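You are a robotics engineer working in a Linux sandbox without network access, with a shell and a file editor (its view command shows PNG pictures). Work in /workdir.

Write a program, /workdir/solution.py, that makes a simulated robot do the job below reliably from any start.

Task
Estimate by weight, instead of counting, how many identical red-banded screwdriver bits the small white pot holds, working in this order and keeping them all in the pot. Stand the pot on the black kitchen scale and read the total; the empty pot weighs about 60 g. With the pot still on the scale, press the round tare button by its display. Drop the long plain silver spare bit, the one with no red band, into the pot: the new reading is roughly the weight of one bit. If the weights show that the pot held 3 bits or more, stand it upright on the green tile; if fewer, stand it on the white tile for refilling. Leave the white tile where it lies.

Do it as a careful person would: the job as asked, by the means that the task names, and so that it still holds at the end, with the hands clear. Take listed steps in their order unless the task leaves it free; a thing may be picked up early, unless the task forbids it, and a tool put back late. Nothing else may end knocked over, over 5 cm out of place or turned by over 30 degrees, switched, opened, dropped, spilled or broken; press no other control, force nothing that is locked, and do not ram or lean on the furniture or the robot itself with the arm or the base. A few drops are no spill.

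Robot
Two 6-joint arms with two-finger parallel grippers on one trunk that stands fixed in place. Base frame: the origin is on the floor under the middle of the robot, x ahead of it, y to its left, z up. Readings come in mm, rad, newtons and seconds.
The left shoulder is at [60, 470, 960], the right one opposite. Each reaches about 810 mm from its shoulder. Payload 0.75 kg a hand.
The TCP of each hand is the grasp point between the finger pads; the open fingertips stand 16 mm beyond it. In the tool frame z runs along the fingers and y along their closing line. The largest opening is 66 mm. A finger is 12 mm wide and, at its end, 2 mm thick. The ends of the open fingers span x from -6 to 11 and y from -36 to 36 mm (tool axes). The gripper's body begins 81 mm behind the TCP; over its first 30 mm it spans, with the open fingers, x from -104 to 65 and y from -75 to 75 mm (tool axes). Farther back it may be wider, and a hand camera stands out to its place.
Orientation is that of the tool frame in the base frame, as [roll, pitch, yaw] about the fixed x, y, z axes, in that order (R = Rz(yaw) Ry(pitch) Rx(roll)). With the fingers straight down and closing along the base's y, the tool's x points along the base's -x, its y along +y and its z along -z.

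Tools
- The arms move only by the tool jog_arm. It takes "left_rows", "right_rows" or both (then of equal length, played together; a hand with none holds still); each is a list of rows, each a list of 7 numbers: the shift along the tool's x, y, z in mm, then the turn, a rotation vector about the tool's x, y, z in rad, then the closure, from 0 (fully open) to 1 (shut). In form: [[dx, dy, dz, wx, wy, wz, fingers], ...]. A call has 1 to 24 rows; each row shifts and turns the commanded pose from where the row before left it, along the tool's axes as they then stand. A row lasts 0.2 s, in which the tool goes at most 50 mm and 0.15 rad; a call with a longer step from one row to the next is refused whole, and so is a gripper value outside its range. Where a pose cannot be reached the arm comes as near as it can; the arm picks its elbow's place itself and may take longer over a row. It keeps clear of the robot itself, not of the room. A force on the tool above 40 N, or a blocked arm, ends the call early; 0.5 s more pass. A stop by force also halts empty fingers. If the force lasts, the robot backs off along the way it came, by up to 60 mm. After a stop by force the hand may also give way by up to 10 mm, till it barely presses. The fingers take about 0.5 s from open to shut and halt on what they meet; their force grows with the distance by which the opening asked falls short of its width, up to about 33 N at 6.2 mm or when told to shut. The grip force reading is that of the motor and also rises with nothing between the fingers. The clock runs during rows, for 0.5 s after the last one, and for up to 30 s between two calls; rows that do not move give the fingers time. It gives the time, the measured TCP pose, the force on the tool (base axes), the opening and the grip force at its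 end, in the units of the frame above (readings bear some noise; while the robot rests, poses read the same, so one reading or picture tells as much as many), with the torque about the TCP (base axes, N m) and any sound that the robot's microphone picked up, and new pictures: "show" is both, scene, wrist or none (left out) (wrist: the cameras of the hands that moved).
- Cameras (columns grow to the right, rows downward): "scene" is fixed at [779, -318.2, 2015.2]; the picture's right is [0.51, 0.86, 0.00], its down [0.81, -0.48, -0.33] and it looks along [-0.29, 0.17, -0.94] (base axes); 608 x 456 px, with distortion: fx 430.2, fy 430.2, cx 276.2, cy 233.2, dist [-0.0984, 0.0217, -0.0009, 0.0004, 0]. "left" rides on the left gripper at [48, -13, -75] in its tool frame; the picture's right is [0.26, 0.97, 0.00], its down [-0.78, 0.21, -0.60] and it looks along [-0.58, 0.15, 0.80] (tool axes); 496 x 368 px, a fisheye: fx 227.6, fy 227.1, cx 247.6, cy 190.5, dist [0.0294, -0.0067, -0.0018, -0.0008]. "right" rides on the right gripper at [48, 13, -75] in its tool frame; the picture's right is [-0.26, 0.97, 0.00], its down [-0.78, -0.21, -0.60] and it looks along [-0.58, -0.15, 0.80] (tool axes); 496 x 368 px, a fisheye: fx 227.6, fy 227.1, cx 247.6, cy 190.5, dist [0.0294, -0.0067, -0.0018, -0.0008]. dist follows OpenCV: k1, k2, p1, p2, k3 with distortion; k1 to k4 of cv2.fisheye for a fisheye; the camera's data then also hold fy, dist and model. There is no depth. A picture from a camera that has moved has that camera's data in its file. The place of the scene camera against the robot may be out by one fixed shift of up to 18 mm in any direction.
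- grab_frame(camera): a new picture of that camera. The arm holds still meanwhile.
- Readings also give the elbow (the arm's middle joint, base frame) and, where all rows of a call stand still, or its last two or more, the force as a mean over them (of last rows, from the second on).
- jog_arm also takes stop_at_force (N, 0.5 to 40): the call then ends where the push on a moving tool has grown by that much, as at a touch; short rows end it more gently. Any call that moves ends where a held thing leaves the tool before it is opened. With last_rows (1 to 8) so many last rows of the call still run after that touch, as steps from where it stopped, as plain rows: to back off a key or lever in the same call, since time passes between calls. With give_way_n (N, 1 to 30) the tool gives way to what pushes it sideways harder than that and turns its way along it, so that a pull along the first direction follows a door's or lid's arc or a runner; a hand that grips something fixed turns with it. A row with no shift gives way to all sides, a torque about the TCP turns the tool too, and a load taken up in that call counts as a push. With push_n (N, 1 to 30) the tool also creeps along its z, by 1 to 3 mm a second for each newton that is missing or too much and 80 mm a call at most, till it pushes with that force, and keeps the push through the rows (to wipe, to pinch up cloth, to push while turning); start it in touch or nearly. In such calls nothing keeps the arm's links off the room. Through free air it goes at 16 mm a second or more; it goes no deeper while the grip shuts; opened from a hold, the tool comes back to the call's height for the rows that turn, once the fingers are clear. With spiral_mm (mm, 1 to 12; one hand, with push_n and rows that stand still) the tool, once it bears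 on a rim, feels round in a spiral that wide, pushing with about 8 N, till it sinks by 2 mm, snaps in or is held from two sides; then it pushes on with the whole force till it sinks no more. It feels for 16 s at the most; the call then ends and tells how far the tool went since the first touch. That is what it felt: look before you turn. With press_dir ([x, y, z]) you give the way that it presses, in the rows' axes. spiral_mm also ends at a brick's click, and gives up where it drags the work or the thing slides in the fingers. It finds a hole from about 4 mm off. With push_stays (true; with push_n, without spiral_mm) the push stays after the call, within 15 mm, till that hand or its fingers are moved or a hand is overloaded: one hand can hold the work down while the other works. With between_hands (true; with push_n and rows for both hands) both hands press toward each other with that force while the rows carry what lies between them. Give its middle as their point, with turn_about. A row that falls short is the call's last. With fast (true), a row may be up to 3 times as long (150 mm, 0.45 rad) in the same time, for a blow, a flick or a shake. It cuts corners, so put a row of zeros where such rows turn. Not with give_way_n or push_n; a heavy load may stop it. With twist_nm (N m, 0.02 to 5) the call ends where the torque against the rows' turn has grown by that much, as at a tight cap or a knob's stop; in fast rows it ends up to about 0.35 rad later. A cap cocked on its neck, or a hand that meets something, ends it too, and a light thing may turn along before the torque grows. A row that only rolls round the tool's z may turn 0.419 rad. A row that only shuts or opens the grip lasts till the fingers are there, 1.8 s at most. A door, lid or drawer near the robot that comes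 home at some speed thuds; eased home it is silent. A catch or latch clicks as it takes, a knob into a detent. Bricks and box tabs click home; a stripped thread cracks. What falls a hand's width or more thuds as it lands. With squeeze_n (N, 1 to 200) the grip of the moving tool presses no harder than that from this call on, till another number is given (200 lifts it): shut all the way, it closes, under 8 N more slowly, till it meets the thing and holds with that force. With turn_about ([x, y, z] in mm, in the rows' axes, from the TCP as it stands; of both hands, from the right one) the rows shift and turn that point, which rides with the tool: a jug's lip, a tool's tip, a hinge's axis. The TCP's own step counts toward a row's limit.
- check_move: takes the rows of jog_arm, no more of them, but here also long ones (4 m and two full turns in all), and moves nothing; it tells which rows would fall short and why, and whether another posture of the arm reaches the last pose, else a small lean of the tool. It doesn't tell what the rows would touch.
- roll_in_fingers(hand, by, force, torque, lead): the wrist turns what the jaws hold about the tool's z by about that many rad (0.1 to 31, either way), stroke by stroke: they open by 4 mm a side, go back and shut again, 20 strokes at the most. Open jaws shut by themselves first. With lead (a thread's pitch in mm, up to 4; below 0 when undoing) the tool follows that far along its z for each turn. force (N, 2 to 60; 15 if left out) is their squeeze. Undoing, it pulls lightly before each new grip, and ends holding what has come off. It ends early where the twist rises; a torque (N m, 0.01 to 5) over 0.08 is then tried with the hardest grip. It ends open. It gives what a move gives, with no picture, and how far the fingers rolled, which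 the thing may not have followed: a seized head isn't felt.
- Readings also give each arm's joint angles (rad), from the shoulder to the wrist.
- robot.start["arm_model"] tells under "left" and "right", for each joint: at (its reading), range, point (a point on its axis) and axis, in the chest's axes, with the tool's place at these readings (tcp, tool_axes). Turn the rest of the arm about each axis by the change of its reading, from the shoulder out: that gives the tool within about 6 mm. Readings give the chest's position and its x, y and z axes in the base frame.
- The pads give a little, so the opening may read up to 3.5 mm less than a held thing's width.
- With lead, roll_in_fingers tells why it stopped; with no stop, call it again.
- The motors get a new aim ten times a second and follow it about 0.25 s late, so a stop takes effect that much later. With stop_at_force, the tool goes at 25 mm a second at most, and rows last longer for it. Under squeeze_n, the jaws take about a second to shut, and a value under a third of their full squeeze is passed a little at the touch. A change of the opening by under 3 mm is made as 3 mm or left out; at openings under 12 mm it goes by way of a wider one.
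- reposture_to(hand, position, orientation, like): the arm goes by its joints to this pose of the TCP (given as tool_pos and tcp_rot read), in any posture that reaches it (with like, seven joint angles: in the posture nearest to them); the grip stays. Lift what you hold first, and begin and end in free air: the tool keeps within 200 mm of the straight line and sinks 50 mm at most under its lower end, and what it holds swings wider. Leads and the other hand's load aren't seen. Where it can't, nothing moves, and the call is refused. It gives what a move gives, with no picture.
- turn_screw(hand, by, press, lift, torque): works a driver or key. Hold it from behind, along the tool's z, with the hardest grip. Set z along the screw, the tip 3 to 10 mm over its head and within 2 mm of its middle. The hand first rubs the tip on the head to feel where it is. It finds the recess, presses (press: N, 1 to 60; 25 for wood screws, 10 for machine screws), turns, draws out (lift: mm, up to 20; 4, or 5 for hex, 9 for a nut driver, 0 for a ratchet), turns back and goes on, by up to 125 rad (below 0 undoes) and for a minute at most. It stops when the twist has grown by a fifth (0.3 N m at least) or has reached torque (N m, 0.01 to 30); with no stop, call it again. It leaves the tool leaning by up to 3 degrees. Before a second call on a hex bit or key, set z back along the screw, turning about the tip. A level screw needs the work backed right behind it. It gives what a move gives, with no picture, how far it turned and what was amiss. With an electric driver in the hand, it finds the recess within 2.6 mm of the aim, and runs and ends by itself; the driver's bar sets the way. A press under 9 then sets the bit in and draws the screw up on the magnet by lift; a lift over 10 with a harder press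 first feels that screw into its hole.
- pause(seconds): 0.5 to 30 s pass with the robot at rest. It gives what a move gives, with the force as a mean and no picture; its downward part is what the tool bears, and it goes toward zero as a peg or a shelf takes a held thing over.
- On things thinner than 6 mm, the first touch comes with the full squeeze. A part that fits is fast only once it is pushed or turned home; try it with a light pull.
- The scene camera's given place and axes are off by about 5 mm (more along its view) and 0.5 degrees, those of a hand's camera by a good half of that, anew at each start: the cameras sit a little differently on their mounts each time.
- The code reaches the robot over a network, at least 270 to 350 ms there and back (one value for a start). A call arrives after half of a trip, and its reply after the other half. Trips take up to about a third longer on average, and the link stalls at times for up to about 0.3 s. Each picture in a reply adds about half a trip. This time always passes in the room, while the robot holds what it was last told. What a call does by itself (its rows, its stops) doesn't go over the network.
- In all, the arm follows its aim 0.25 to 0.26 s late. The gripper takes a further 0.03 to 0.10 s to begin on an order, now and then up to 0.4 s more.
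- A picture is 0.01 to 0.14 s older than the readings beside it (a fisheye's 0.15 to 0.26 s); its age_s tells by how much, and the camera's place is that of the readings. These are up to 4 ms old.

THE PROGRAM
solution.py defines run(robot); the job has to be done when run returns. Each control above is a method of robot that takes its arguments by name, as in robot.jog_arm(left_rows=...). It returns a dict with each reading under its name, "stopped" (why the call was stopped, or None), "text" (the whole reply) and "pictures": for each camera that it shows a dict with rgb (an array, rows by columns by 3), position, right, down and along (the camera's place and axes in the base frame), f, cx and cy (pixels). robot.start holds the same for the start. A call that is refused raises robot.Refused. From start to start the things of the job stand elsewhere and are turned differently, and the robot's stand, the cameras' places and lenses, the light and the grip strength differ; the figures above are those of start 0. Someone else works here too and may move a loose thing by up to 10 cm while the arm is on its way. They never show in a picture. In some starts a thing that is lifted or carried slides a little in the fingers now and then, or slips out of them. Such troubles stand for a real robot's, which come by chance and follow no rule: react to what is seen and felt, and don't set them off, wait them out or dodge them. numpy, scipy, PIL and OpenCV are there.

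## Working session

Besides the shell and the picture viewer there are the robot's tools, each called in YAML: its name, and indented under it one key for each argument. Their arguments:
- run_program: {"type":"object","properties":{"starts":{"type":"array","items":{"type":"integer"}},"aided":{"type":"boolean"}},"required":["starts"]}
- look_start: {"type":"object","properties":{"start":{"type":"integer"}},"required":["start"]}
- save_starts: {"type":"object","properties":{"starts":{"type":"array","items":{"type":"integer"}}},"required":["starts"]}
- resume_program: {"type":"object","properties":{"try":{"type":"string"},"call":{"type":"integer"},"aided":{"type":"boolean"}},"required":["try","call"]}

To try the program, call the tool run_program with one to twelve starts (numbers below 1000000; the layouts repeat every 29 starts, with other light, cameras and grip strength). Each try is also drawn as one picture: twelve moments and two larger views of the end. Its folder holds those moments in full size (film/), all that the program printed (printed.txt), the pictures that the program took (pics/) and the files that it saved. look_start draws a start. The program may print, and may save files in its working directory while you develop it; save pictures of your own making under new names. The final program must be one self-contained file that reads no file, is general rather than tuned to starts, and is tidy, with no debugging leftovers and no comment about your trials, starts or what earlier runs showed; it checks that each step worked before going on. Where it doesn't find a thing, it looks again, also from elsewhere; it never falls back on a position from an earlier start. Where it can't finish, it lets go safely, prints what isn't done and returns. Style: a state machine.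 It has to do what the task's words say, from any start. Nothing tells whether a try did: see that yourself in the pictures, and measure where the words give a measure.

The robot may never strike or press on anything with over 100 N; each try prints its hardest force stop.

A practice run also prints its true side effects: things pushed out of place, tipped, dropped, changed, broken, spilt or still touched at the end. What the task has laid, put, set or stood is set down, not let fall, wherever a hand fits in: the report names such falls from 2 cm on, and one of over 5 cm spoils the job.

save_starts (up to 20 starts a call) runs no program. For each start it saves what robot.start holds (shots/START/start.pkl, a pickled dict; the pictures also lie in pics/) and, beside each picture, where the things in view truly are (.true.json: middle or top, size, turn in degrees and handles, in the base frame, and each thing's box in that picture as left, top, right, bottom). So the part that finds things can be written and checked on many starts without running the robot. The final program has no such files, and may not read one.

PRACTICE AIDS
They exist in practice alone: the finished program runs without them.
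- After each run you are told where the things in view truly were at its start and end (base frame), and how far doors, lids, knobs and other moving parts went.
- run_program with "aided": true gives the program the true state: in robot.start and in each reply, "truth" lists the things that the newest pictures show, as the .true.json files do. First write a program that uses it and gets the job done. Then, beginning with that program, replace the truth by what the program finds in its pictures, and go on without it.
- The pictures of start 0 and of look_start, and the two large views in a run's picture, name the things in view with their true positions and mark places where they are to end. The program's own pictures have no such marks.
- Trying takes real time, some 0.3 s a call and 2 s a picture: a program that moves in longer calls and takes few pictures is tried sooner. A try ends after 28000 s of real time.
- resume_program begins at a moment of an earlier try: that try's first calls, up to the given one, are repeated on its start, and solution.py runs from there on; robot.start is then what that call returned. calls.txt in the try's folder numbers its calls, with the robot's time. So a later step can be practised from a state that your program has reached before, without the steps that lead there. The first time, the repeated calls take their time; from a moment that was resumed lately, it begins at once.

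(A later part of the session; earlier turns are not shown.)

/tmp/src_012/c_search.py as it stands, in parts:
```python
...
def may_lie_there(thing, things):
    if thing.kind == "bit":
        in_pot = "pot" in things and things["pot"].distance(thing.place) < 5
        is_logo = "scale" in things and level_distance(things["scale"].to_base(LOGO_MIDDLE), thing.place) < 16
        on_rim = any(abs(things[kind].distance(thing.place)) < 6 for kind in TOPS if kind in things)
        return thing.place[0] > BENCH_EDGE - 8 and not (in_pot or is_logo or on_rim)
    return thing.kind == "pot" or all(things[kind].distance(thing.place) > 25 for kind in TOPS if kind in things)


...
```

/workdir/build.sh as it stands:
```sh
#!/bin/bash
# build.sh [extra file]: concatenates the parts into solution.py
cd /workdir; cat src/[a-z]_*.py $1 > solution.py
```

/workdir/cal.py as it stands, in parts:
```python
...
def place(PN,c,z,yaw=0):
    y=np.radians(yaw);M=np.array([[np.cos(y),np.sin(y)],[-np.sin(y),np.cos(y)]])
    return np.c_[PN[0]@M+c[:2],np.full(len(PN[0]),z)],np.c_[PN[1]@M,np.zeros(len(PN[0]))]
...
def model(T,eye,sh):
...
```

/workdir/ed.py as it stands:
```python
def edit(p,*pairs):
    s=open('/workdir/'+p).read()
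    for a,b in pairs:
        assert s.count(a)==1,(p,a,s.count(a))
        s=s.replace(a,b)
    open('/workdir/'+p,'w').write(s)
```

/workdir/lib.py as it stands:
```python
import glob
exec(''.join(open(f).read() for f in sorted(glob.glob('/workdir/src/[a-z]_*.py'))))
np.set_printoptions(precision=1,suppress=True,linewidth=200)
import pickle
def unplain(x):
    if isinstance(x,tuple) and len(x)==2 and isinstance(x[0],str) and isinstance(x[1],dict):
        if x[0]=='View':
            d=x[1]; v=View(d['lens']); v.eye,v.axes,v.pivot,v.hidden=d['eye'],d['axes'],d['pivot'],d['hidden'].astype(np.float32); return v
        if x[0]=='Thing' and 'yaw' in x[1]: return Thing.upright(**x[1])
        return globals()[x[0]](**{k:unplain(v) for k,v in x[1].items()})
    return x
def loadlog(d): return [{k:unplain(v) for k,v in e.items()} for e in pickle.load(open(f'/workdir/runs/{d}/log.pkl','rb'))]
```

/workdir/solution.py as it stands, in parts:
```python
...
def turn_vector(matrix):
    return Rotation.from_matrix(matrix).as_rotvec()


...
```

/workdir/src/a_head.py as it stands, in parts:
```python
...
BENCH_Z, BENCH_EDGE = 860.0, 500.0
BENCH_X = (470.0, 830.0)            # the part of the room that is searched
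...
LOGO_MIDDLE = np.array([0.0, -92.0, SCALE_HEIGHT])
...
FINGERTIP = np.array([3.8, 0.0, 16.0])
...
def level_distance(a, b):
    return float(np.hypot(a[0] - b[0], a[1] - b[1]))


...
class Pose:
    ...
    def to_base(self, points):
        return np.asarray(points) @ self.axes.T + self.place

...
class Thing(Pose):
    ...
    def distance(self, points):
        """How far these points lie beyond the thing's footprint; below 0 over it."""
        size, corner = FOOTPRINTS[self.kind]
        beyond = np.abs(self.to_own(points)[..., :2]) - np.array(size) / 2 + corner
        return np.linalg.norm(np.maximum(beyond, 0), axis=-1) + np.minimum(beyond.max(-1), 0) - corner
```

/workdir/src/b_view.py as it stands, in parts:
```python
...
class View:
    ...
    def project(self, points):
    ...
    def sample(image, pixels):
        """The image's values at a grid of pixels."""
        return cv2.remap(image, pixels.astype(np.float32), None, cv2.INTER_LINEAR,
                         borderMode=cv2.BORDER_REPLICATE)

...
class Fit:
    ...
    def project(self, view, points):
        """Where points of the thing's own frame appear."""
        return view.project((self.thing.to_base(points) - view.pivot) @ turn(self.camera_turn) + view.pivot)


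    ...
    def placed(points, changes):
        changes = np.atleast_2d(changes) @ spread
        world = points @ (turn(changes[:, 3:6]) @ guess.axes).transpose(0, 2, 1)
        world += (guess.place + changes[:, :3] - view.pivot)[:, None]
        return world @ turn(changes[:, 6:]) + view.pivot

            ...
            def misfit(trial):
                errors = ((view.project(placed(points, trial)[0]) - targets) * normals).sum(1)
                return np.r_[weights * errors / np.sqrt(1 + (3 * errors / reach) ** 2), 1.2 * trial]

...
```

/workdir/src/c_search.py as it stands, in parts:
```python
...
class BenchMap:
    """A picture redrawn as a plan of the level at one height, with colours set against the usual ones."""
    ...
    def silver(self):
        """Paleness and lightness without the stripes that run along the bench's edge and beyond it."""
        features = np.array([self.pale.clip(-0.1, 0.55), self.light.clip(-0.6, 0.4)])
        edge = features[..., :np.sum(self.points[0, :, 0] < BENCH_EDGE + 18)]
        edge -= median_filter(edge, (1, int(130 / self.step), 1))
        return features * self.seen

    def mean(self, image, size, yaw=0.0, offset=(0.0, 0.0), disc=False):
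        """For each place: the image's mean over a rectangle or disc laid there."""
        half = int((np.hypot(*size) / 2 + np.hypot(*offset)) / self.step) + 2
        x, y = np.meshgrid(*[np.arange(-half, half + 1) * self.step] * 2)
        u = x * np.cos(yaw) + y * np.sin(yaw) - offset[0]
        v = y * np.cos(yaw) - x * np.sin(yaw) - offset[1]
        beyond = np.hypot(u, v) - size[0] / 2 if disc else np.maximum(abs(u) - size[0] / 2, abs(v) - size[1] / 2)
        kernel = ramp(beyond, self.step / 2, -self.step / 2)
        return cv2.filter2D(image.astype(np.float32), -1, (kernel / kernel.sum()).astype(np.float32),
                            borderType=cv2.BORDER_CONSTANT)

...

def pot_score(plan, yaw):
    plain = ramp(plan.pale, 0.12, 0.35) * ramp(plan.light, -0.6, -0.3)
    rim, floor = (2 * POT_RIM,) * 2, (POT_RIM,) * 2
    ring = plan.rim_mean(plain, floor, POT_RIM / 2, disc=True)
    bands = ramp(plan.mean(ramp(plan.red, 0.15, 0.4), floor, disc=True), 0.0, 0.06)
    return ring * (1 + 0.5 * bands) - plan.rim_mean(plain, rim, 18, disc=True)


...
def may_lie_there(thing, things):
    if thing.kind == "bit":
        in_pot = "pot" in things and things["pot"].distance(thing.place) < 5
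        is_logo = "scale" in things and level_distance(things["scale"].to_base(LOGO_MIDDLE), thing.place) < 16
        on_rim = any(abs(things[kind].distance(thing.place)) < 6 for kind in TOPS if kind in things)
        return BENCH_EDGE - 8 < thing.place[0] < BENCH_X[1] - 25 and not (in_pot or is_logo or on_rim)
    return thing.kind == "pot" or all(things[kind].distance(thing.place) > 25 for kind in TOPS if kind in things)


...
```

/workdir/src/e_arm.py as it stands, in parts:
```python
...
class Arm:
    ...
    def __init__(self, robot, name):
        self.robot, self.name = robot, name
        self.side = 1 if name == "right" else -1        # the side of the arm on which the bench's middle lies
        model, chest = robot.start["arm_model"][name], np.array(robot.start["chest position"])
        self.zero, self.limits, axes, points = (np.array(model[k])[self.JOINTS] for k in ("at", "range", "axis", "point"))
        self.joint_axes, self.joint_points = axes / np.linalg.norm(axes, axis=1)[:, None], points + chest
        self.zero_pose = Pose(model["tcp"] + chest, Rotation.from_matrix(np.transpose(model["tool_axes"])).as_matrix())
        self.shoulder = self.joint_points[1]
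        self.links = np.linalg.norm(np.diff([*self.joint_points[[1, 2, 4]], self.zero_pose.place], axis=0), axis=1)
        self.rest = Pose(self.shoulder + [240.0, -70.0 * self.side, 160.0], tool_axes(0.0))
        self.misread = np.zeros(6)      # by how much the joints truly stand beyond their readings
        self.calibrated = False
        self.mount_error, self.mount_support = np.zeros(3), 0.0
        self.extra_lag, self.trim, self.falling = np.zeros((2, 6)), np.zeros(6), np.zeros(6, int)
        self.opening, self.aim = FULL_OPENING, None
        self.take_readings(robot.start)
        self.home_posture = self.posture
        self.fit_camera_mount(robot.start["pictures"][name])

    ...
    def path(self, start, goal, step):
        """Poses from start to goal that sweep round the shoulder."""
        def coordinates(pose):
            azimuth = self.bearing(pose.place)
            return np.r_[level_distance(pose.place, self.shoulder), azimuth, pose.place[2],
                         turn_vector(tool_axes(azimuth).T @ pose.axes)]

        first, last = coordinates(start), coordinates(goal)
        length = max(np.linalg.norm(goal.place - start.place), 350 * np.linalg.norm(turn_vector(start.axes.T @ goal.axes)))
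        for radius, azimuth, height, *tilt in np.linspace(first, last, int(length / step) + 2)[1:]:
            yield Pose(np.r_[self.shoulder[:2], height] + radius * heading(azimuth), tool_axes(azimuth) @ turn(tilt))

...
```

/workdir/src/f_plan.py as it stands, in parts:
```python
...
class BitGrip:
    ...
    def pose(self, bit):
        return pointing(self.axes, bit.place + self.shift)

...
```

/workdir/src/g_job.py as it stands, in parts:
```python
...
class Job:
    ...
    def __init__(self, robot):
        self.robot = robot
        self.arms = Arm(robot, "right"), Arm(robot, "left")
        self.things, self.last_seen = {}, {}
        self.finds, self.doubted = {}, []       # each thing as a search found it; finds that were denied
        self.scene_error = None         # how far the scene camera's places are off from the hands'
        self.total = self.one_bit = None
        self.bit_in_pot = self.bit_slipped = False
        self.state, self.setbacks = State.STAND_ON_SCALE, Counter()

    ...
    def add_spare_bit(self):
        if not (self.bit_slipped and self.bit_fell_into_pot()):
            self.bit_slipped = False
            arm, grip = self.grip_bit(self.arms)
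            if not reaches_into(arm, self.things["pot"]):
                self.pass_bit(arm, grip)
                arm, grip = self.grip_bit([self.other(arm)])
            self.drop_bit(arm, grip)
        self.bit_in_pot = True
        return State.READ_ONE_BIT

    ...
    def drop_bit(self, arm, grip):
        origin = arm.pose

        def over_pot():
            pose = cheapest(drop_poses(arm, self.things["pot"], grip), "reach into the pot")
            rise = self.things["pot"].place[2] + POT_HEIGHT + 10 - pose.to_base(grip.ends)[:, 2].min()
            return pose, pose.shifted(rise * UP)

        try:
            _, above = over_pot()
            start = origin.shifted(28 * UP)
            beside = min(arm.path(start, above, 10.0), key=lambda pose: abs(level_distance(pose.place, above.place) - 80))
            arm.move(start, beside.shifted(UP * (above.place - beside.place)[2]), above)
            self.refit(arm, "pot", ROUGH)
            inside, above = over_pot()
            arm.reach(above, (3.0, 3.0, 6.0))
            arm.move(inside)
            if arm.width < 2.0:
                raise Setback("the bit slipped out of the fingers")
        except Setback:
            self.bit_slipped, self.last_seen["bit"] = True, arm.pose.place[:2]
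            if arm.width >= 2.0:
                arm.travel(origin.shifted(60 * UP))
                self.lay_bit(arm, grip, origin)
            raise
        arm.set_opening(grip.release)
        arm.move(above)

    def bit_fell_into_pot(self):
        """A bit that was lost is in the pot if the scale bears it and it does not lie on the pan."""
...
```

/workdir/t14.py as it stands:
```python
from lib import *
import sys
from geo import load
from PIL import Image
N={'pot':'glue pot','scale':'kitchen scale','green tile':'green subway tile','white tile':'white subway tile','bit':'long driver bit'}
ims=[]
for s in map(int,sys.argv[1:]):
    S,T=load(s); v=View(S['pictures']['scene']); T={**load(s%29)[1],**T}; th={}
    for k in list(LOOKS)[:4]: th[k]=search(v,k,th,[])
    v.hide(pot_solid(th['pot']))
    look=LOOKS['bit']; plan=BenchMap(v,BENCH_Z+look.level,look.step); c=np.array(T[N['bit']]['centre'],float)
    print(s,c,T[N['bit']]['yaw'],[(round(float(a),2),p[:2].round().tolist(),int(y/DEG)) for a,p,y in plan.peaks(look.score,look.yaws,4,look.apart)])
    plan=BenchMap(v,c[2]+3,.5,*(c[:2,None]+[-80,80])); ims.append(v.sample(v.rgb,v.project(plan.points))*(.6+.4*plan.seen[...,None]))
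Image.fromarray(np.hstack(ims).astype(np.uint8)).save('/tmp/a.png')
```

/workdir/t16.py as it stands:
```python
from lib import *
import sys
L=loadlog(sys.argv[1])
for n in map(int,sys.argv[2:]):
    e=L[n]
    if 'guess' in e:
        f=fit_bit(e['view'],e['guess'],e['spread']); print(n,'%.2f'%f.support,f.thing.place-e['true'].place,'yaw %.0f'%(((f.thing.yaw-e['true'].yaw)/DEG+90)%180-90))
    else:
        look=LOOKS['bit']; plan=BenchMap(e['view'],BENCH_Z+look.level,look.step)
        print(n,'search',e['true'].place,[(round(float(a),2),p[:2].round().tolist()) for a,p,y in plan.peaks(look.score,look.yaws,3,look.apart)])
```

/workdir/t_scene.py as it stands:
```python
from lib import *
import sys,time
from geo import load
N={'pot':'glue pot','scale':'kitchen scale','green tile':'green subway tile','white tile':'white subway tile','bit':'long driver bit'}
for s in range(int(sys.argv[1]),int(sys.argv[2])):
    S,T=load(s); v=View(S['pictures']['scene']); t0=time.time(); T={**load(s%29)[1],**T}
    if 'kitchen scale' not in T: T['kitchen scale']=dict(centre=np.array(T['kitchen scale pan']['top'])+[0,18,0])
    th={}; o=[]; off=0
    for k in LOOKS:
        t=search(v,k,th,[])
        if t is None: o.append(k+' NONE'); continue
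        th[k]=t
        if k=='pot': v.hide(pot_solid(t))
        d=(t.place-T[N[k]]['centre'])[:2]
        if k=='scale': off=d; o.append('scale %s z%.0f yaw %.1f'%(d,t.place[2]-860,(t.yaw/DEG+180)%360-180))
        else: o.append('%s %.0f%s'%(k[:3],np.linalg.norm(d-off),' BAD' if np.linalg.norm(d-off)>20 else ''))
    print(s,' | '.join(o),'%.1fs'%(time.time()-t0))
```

run_program:
  starts: [19,26,28,20]
  aided: true

```text
start 19: the program ran to its end; ended at 293 s after 131 calls; force stops 0; side effects: none; picture: runs/030_start19/film.png
truly, at the start (base frame, mm): glue pot middle [580.0, -207.0, 885.0], turned 149.0 degrees; kitchen scale pan top [620.0, -48.0, 878.0], turned 180.0 degrees; kitchen scale tare button middle [565.0, 56.0, 879.0], slid to -0.0 (shut 0.0, open 2.0); long driver bit middle [556.0, -362.0, 863.0], turned 151.0 degrees; green subway tile middle [665.0, 163.0, 864.0], turned -16.0 degrees; white subway tile middle [607.0, -559.0, 864.0], turned 148.0 degrees; driver bit middle [578.0, -219.0, 873.0], turned 149.0 degrees; driver bit middle [584.0, -209.0, 873.0], turned 149.0 degrees; driver bit middle [590.0, -200.0, 873.0], turned 149.0 degrees; kitchen scale middle [620.0, -30.0, 869.0], turned 180.0 degrees
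truly, at the end (base frame, mm): glue pot middle [592.0, -28.0, 903.0], turned 156.0 degrees; kitchen scale pan top [620.0, -48.0, 878.0], turned -180.0 degrees; kitchen scale tare button middle [565.0, 56.0, 879.0], slid to -0.0 (shut 0.0, open 2.0); long driver bit middle [589.0, -30.0, 897.0], turned -141.0 degrees; green subway tile middle [665.0, 163.0, 864.0], turned -16.0 degrees; white subway tile middle [607.0, -559.0, 864.0], turned 148.0 degrees; patched panel middle [620.0, 480.0, 869.0], turned -90.0 degrees
truly, parts that move: kitchen scale tare button slides from 0 (shut) to 2 (open) mm: -0 at the start, -0 to 2 on the way, -0 at the end; trim bench middle drawer slides from 0 (shut) to 360 (open) mm: 0 at the start, 0 to 0 on the way, 0 at the end; trim bench right drawer slides from 0 (shut) to 360 (open) mm: 0 at the start, 0 to 0 on the way, 0 at the end; trim bench left drawer slides from 0 (shut) to 360 (open) mm: 0 at the start, 0 to 0 on the way, 0 at the end
[75] The pot with its bits weighs 126 g.
[153] DROP 62 [606.0, -86.0, 881.0] [590.4 -27.8 878.8]
[160] Setback while trying to drop the spare bit into the pot: the bit slipped out of the fingers.
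[214] Setback while trying to drop the spare bit into the pot: the bit is not where it was expected.
[286] One bit weighs 11 g, so the pot held about 6 bits.
[293] Done.

start 26: the program ran to its end; ended at 281 s after 134 calls; force stops 0; side effects: none; picture: runs/030_start26/film.png
truly, at the start (base frame, mm): glue pot middle [725.0, -239.0, 885.0], turned 76.0 degrees; kitchen scale pan top [620.0, -81.0, 878.0], turned 180.0 degrees; kitchen scale tare button middle [565.0, 23.0, 879.0], slid to -0.0 (shut 0.0, open 2.0); long driver bit middle [593.0, -293.0, 863.0], turned -134.0 degrees; green subway tile middle [685.0, 153.0, 864.0], turned -1.0 degrees; white subway tile middle [562.0, -403.0, 864.0], turned -178.0 degrees; kitchen scale middle [620.0, -63.0, 869.0], turned 180.0 degrees
truly, at the end (base frame, mm): glue pot middle [619.0, -76.0, 903.0], turned 102.0 degrees; kitchen scale pan top [620.0, -81.0, 878.0], turned -180.0 degrees; kitchen scale tare button middle [565.0, 23.0, 879.0], slid to -0.0 (shut 0.0, open 2.0); long driver bit middle [610.0, -71.0, 897.0], turned -147.0 degrees; green subway tile middle [685.0, 153.0, 864.0], turned -1.0 degrees; white subway tile middle [562.0, -403.0, 864.0], turned -178.0 degrees; patched panel middle [620.0, 430.0, 869.0], turned -90.0 degrees
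truly, parts that move: kitchen scale tare button slides from 0 (shut) to 2 (open) mm: -0 at the start, -0 to 2 on the way, -0 at the end; trim bench middle drawer slides from 0 (shut) to 360 (open) mm: 0 at the start, 0 to 0 on the way, 0 at the end; trim bench right drawer slides from 0 (shut) to 360 (open) mm: 0 at the start, 0 to 0 on the way, 0 at the end; trim bench left drawer slides from 0 (shut) to 360 (open) mm: 0 at the start, 0 to 0 on the way, 0 at the end
[72] The pot with its bits weighs 126 g.
[124] Setback while trying to drop the spare bit into the pot: the bit is not where it was expected.
[174] DROP 45 [631.0, -136.0, 881.0] [621.1 -94.1 883.8]
[181] Setback while trying to drop the spare bit into the pot: the bit slipped out of the fingers.
[273] One bit weighs 11 g, so the pot held about 6 bits.
[281] Done.

start 28: the program ran to its end; ended at 245 s after 116 calls; force stops 0; side effects: none; picture: runs/030_start28/film.png
truly, at the start (base frame, mm): glue pot middle [694.0, -270.0, 885.0], turned -29.0 degrees; kitchen scale pan top [620.0, -74.0, 878.0], turned -180.0 degrees; kitchen scale tare button middle [565.0, 30.0, 879.0], slid to -0.0 (shut 0.0, open 2.0); long driver bit middle [574.0, -315.0, 863.0], turned -86.0 degrees; green subway tile middle [621.0, 153.0, 864.0], turned 21.0 degrees; white subway tile middle [613.0, -421.0, 864.0], turned 9.0 degrees; kitchen scale middle [620.0, -56.0, 869.0], turned -180.0 degrees; driver bit middle [685.0, -277.0, 873.0], turned -29.0 degrees; driver bit middle [690.0, -268.0, 873.0], turned -29.0 degrees; driver bit middle [695.0, -258.0, 873.0], turned -29.0 degrees
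truly, at the end (base frame, mm): glue pot middle [612.0, -71.0, 903.0], turned -12.0 degrees; kitchen scale pan top [620.0, -74.0, 878.0], turned 180.0 degrees; kitchen scale tare button middle [565.0, 30.0, 879.0], slid to -0.0 (shut 0.0, open 2.0); long driver bit middle [612.0, -88.0, 888.0], turned -1.0 degrees; green subway tile middle [621.0, 153.0, 864.0], turned 21.0 degrees; white subway tile middle [613.0, -421.0, 864.0], turned 9.0 degrees; patched panel middle [620.0, 430.0, 869.0], turned -90.0 degrees
truly, parts that move: kitchen scale tare button slides from 0 (shut) to 2 (open) mm: -0 at the start, -0 to 2 on the way, -0 at the end; trim bench middle drawer slides from 0 (shut) to 360 (open) mm: 0 at the start, 0 to 0 on the way, 0 at the end; trim bench right drawer slides from 0 (shut) to 360 (open) mm: 0 at the start, 0 to 0 on the way, 0 at the end; trim bench left drawer slides from 0 (shut) to 360 (open) mm: 0 at the start, 0 to 0 on the way, 0 at the end
[70] The pot with its bits weighs 126 g.
[139] DROP 85 [602.0, -193.0, 863.0] [611.5 -77.7 879.1]
[146] Setback while trying to drop the spare bit into the pot: the bit slipped out of the fingers.
[237] One bit weighs 11 g, so the pot held about 6 bits.
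[245] Done.

start 20: the program ran to its end; ended at 244 s after 108 calls; force stops 0; side effects: none; picture: runs/030_start20/film.png
truly, at the start (base frame, mm): glue pot middle [635.0, -289.0, 885.0], turned -147.0 degrees; kitchen scale pan top [620.0, -80.0, 878.0], turned 180.0 degrees; kitchen scale tare button middle [565.0, 24.0, 879.0], slid to -0.0 (shut 0.0, open 2.0); long driver bit middle [536.0, -330.0, 863.0], turned 69.0 degrees; green subway tile middle [539.0, 170.0, 864.0], turned -84.0 degrees; white subway tile middle [627.0, -443.0, 864.0], turned -157.0 degrees; kitchen scale middle [620.0, -62.0, 869.0], turned 180.0 degrees
truly, at the end (base frame, mm): glue pot middle [611.0, -88.0, 903.0], turned -131.0 degrees; kitchen scale pan top [620.0, -80.0, 878.0], turned 180.0 degrees; kitchen scale tare button middle [565.0, 24.0, 879.0], slid to -0.0 (shut 0.0, open 2.0); long driver bit middle [634.0, -152.0, 881.0], turned -4.0 degrees; green subway tile middle [539.0, 170.0, 864.0], turned -84.0 degrees; white subway tile middle [627.0, -443.0, 864.0], turned -157.0 degrees; patched panel middle [620.0, 430.0, 869.0], turned -90.0 degrees
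truly, parts that move: kitchen scale tare button slides from 0 (shut) to 2 (open) mm: -0 at the start, -0 to 2 on the way, -0 at the end; trim bench middle drawer slides from 0 (shut) to 360 (open) mm: 0 at the start, 0 to 0 on the way, 0 at the end; trim bench right drawer slides from 0 (shut) to 360 (open) mm: 0 at the start, 0 to 0 on the way, 0 at the end; trim bench left drawer slides from 0 (shut) to 360 (open) mm: 0 at the start, 0 to 0 on the way, 0 at the end
[81] The pot with its bits weighs 126 g.
[156] DROP 40 [634.0, -152.0, 881.0] [608.2 -85.7 879.3]
[163] Setback while trying to drop the spare bit into the pot: the bit slipped out of the fingers.
[236] One bit weighs 11 g, so the pot held about 6 bits.
[244] Done.
```

```bash
cd /workdir && for s in 19 20 26; do echo $s; sed -n '/slipped out/,$p' runs/030_start$s/detail.txt | grep -E "FIT.* bit|SEARCH.* bit|Setback" | cut -c1-150; done; python - <<'EOF'
from lib import *
from PIL import Image,ImageDraw
ims=[]
for s in (20,19,26):
    L=loadlog(f'030_start{s}'); row=[]
    idx=[i for i,e in enumerate(L) if e['kind']=='bit' and e['true'].place[2]>870][:5]
    for i in idx:
        e=L[i]; v=e['view']; c=e['true'].place; plan=BenchMap(v,883.4,.5,*(c[:2,None]+[-70,70]))
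        im=Image.fromarray((v.sample(v.rgb,v.project(plan.points))*(.6+.4*plan.seen[...,None])).astype(np.uint8)); ImageDraw.Draw(im).text((3,3),f'{s} {i} {e["tag"]}',fill=(255,255,0)); row.append(np.array(im))
    ims.append(np.hstack(row+[row[0]*0]*(5-len(row))))
Image.fromarray(np.vstack(ims)).save('/tmp/a.png')
EOF
```

```text
19
[160] Setback while trying to drop the spare bit into the pot: the bit slipped out of the fingers.
  SEARCH 24 scene bit None [606. -86. 877.]
  SEARCH 25 hand bit [606.4 -84.9 878. ] [606. -86. 877.]
  FIT 26 grip_bit bit sup 0.21 0.76 step [ 0.  -0.8  0. ] cam [0. 0. 0.] true [0.4 0.3 1. ] tilt 1
  FIT 29 grip_bit bit sup 0.20 0.77 step [0.  0.8 0. ] cam [0. 0. 0.] true [0.4 1.1 1. ] tilt 1
  FIT 30 grip_bit bit sup -0.01 0.75 step [-4.2 -5.   0. ] cam [0. 0. 0.] true [-50.8  26.1   1. ] tilt 1
[214] Setback while trying to drop the spare bit into the pot: the bit is not where it was expected.
  SEARCH 31 scene bit [ 654.6 -112.6  878. ] [ 653. -116.  877.]
  FIT 32 grip_bit bit sup 0.39 0.95 step [ 0.  -1.5  0. ] cam [0. 0. 0.] true [1.6 1.9 1. ] tilt 1
  FIT 34 grip_bit bit sup 0.29 0.96 step [-11.2  -7.5   0. ] cam [0. 0. 0.] true [-9.7 -5.6  1. ] tilt 1
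  FIT 35 grip_bit bit sup 0.23 0.96 step [8.5 4.8 0. ] cam [0. 0. 0.] true [-1.2 -0.8  1. ] tilt 1
20
[163] Setback while trying to drop the spare bit into the pot: the bit slipped out of the fingers.
  SEARCH 28 scene bit None [ 634. -152.  876.]
  SEARCH 29 hand bit None [ 634. -152.  876.]
  SEARCH 30 hand bit None [ 634. -152.  876.]
26
[181] Setback while trying to drop the spare bit into the pot: the bit slipped out of the fingers.
  SEARCH 29 scene bit None [ 631. -136.  876.]
  SEARCH 30 hand bit [ 647.2 -136.1  878. ] [ 631. -136.  876.]
  FIT 31 grip_bit bit sup 0.27 0.57 step [-16.5 -12.    0. ] cam [0. 0. 0.] true [ -0.3 -12.1   2. ] tilt 120
  FIT 34 grip_bit bit sup 0.24 0.72 step [12.8  5.2  0. ] cam [0. 0. 0.] true [12.5 -6.8  2. ] tilt 120
  FIT 35 grip_bit bit sup 0.22 0.68 step [-0.5 -1.2  0. ] cam [0. 0. 0.] true [12.  -8.1  2. ] tilt 120
```

View /tmp/a.png

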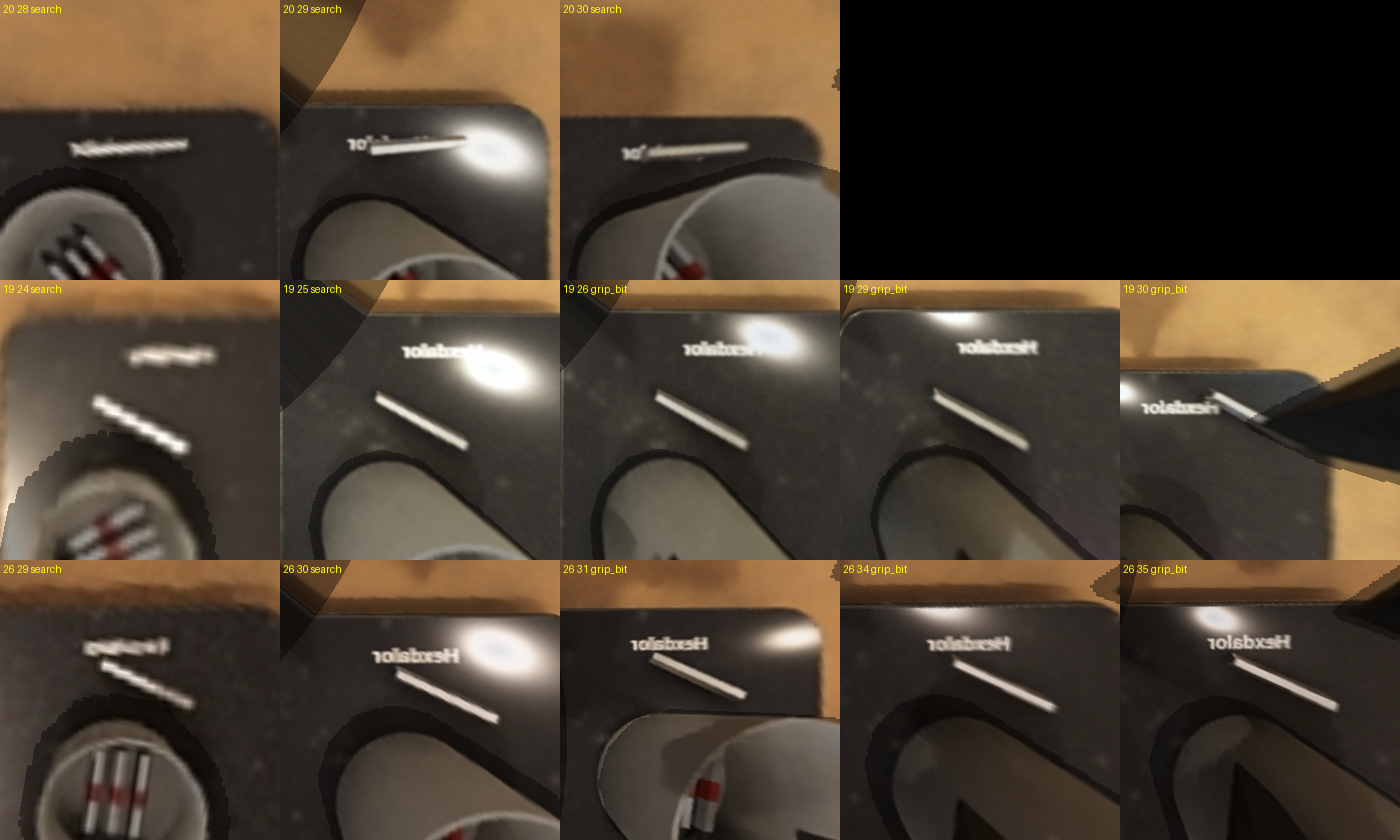

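```bash
cd /workdir && grep -h -i -m2 "STOP" runs/022_start6/printed.txt | cut -c1-260; python - <<'EOF'
from ed import edit
edit('src/c_search.py',
('self.light.clip(-0.6, 0.4)','self.light.clip(-0.6, 1.0)'),
('''        is_logo = "scale" in things and level_distance(things["scale"].to_base(LOGO_MIDDLE), thing.place) < 16
''','''        is_logo = ("scale" in things and level_distance(things["scale"].to_base(LOGO_MIDDLE), thing.place) < 16
                   and abs(np.sin(thing.yaw - things["scale"].yaw)) < 0.3)
'''))
edit('src/g_job.py',
('''        origin = arm.pose

        def over_pot():''','''        origin, pot = arm.pose, self.things["pot"]

        def over_pot():'''),
('''            self.bit_slipped, self.last_seen["bit"] = True, arm.pose.place[:2]
''','''            fingertips = arm.pose.to_base(FINGERTIP)
            self.bit_may_be_in_pot, self.last_seen["bit"] = pot.distance(fingertips) < 25, fingertips[:2]
'''),
('self.bit_in_pot = self.bit_slipped = False','self.bit_in_pot = self.bit_may_be_in_pot = False'),
('''        if not (self.bit_slipped and self.bit_fell_into_pot()):
            self.bit_slipped = False
''','''        if not (self.bit_may_be_in_pot and self.bit_fell_into_pot()):
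            self.bit_may_be_in_pot = False
'''))
EOF
python t16.py 030_start19 24 25 26 29 32 34 35; python t16.py 030_start26 29 30 31 34 35;  python t16.py 030_start20 28 29 30; python t16.py 024_start20 23 24 31
```

```text
[175] STOP right stopped in row 3 (right hand): the held thing left the tool; the commanded pose is now the measured one el 0.88 w 0.0 [-0.1, 0.7, -8.2]
[175] Setback while trying to drop the spare bit into the pot: the right arm was stopped in row 3 (right hand): the held thing left the tool; the commanded pose is now the measured one.
24 search [606. -86. 877.] [(0.29, [530.0, -754.0]), (0.25, [622.0, -115.0]), (0.25, [548.0, -754.0])]
25 search [606. -86. 877.] [(0.35, [618.0, -76.0]), (0.2, [641.0, -115.0]), (0.14, [659.0, -106.0])]
26 0.44 [-0.3 -0.4  1. ] yaw 2
29 0.40 [0.4 0.3 1. ] yaw 0
32 0.39 [1.6 1.9 1. ] yaw -0
34 0.32 [-8.9 -5.6  1. ] yaw 8
35 0.47 [-1.2 -0.8  1. ] yaw -0
29 search [ 631. -136.  876.] [(0.23, [624.0, -158.0]), (0.2, [826.0, -42.0]), (0.18, [826.0, -224.0])]
30 search [ 631. -136.  876.] [(0.32, [659.0, -128.0]), (0.14, [636.0, -140.0]), (0.13, [758.0, 8.0])]
31 0.32 [ -0.3 -12.1   2. ] yaw -2
34 0.49 [11.7 -7.6  2. ] yaw -0
35 0.47 [12.7 -8.1  2. ] yaw -0
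28 search [ 634. -152.  876.] [(0.29, [626.0, -150.0]), (0.22, [822.0, -228.0]), (0.21, [497.0, 226.0])]
29 search [ 634. -152.  876.] [(0.13, [528.0, 126.0]), (0.1, [662.0, -146.0]), (0.1, [815.0, 166.0])]
30 search [ 634. -152.  876.] [(0.14, [566.0, 134.0]), (0.14, [641.0, -152.0]), (0.1, [706.0, 376.0])]
23 0.25 [ 74.8 169.6  20. ] yaw -52
24 0.26 [ 71.8 170.3  20. ] yaw -52
31 0.24 [ 78.6 170.9  20. ] yaw -50
```

```bash
cd /workdir && python - <<'EOF'
from ed import edit
edit('src/c_search.py',('borderType=cv2.BORDER_CONSTANT','borderType=cv2.BORDER_REPLICATE'),
('return BENCH_EDGE - 8 < thing.place[0] < BENCH_X[1] - 25 and','return thing.place[0] > BENCH_EDGE - 8 and'))
EOF
python t16.py 030_start19 24; python t16.py 030_start26 29;  python t16.py 030_start20 28; python t16.py 025_start18 37 67; python t14.py 17 33 37 18; (python t_scene.py 0 20 | grep -E "BAD|NONE" > /tmp/o1 &) ; python t_scene.py 20 40 | grep -E "BAD|NONE"; sleep 15; cat /tmp/o1
```

```text
24 search [606. -86. 877.] [(0.25, [622.0, -115.0]), (0.24, [605.0, -80.0]), (0.12, [616.0, 64.0])]
29 search [ 631. -136.  876.] [(0.23, [624.0, -158.0]), (0.17, [635.0, -140.0]), (0.11, [620.0, 22.0])]
28 search [ 634. -152.  876.] [(0.29, [626.0, -150.0]), (0.21, [497.0, 226.0]), (0.12, [626.0, 30.0])]
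37 search [ 507. -321.  859.] [(0.06, [640.0, 134.0]), (0.06, [646.0, 214.0]), (0.04, [612.0, 179.0])]
67 search [ 507. -321.  859.] [(0.14, [576.0, -162.0]), (0.12, [616.0, 24.0]), (0.07, [628.0, 148.0])]
17 [ 523. -419.  863.] 137.0 [(0.35, [522.0, -415.0], 135), (0.15, [618.0, -148.0], 0), (0.13, [628.0, 30.0], 29), (0.11, [610.0, 29.0], 29)]
33 [ 562. -340.  863.] -17.0 [(0.27, [623.0, -145.0], 0), (0.26, [562.0, -337.0], 165), (0.12, [630.0, 32.0], 29), (0.11, [611.0, 30.0], 29)]
37 [ 512. -308.  863.] 121.0 [(0.24, [638.0, -146.0], 0), (0.18, [526.0, -320.0], 119), (0.15, [502.0, 350.0], 75), (0.11, [646.0, 35.0], 150)]
18 [ 507. -321.  863.] -78.0 [(0.42, [506.0, -313.0], 105), (0.31, [624.0, -127.0], 0), (0.16, [498.0, -204.0], 90), (0.13, [632.0, 53.0], 29)]
30 scale [-13.4   2.6] z0 yaw 0.2 | gre 611 BAD | whi 610 BAD | pot 2 | bit 2 8.8s
```

```bash
cd /workdir && ./build.sh && (python -m pyflakes solution.py 2>&1 | head); awk 'length>120{print FILENAME": "FNR": "length}' src/*.py; python - <<'EOF'
import re,ast
s=open('solution.py').read(); t=ast.parse(s)
names=set()
for n in ast.walk(t):
    if isinstance(n,(ast.FunctionDef,ast.ClassDef)): names.add(n.name)
    if isinstance(n,ast.Name) and isinstance(n.ctx,ast.Store): names.add(n.id)
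    if isinstance(n,ast.arg): names.add(n.arg)
    if isinstance(n,ast.Attribute) and isinstance(n.ctx,ast.Store): names.add(n.attr)
    if isinstance(n,ast.alias): names.add(n.asname or n.name)
print([n for n in names if len(re.findall(r'\b'+re.escape(n)+r'\b',s))<2])
for f in ast.walk(t):
    if isinstance(f,ast.FunctionDef):
        loads={n.id for n in ast.walk(f) if isinstance(n,ast.Name) and isinstance(n.ctx,ast.Load)}
        st={n.id for n in ast.walk(f) if isinstance(n,ast.Name) and isinstance(n.ctx,ast.Store)}|{a.arg for a in f.args.args}
        u=st-loads-{'_','self'}
        if u: print(f.name,u)
EOF
grep -n -i -E "start [0-9]|trial|layout|debug|truth" solution.py | head; wc solution.py
```

```text
python3.13: No module named pyflakes
src/e_arm.py: 29: 122
src/e_arm.py: 89: 123
src/e_arm.py: 260: 121
src/g_job.py: 356: 122
[]
pot_score {'yaw'}
340:            def misfit(trial):
341:                errors = ((view.project(placed(points, trial)[0]) - targets) * normals).sum(1)
342:                return np.r_[weights * errors / np.sqrt(1 + (3 * errors / reach) ** 2), 1.2 * trial]
873:                lambda trial: np.r_[weights * ((view.project(points + trial) - targets) * normals).sum(1), 0.15 * trial],
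 1614  9191 79178 solution.py
```

```bash
cd /workdir && python - <<'EOF'
from ed import edit
edit('src/e_arm.py',
('''        self.zero, self.limits, axes, points = (np.array(model[k])[self.JOINTS] for k in ("at", "range", "axis", "point"))
''','''        self.zero, self.limits, axes, points = (np.array(model[key])[self.JOINTS]
                                                for key in ("at", "range", "axis", "point"))
'''),
('''        length = max(np.linalg.norm(goal.place - start.place), 350 * np.linalg.norm(turn_vector(start.axes.T @ goal.axes)))
''','''        length = max(np.linalg.norm(goal.place - start.place),
                     350 * np.linalg.norm(turn_vector(start.axes.T @ goal.axes)))
'''),
('''                lambda trial: np.r_[weights * ((view.project(points + trial) - targets) * normals).sum(1), 0.15 * trial],
''','''                lambda move: np.r_[weights * ((view.project(points + move) - targets) * normals).sum(1), 0.15 * move],
'''))
edit('src/b_view.py',
('''            def misfit(trial):
                errors = ((view.project(placed(points, trial)[0]) - targets) * normals).sum(1)
                return np.r_[weights * errors / np.sqrt(1 + (3 * errors / reach) ** 2), 1.2 * trial]
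''','''            def misfit(option):
                errors = ((view.project(placed(points, option)[0]) - targets) * normals).sum(1)
                return np.r_[weights * errors / np.sqrt(1 + (3 * errors / reach) ** 2), 1.2 * option]
'''))
edit('src/c_search.py',('def pot_score(plan, yaw):','def pot_score(plan, _yaw):'))
edit('src/g_job.py',
('''            beside = min(arm.path(start, above, 10.0), key=lambda pose: abs(level_distance(pose.place, above.place) - 80))
''','''            beside = min(arm.path(start, above, 10.0), key=lambda at: abs(level_distance(at.place, above.place) - 80))
'''))
EOF
./build.sh && python -c "import solution" && awk 'length>120' solution.py; cp solution.py /tmp/v1.py
```

```text
(no output)
```

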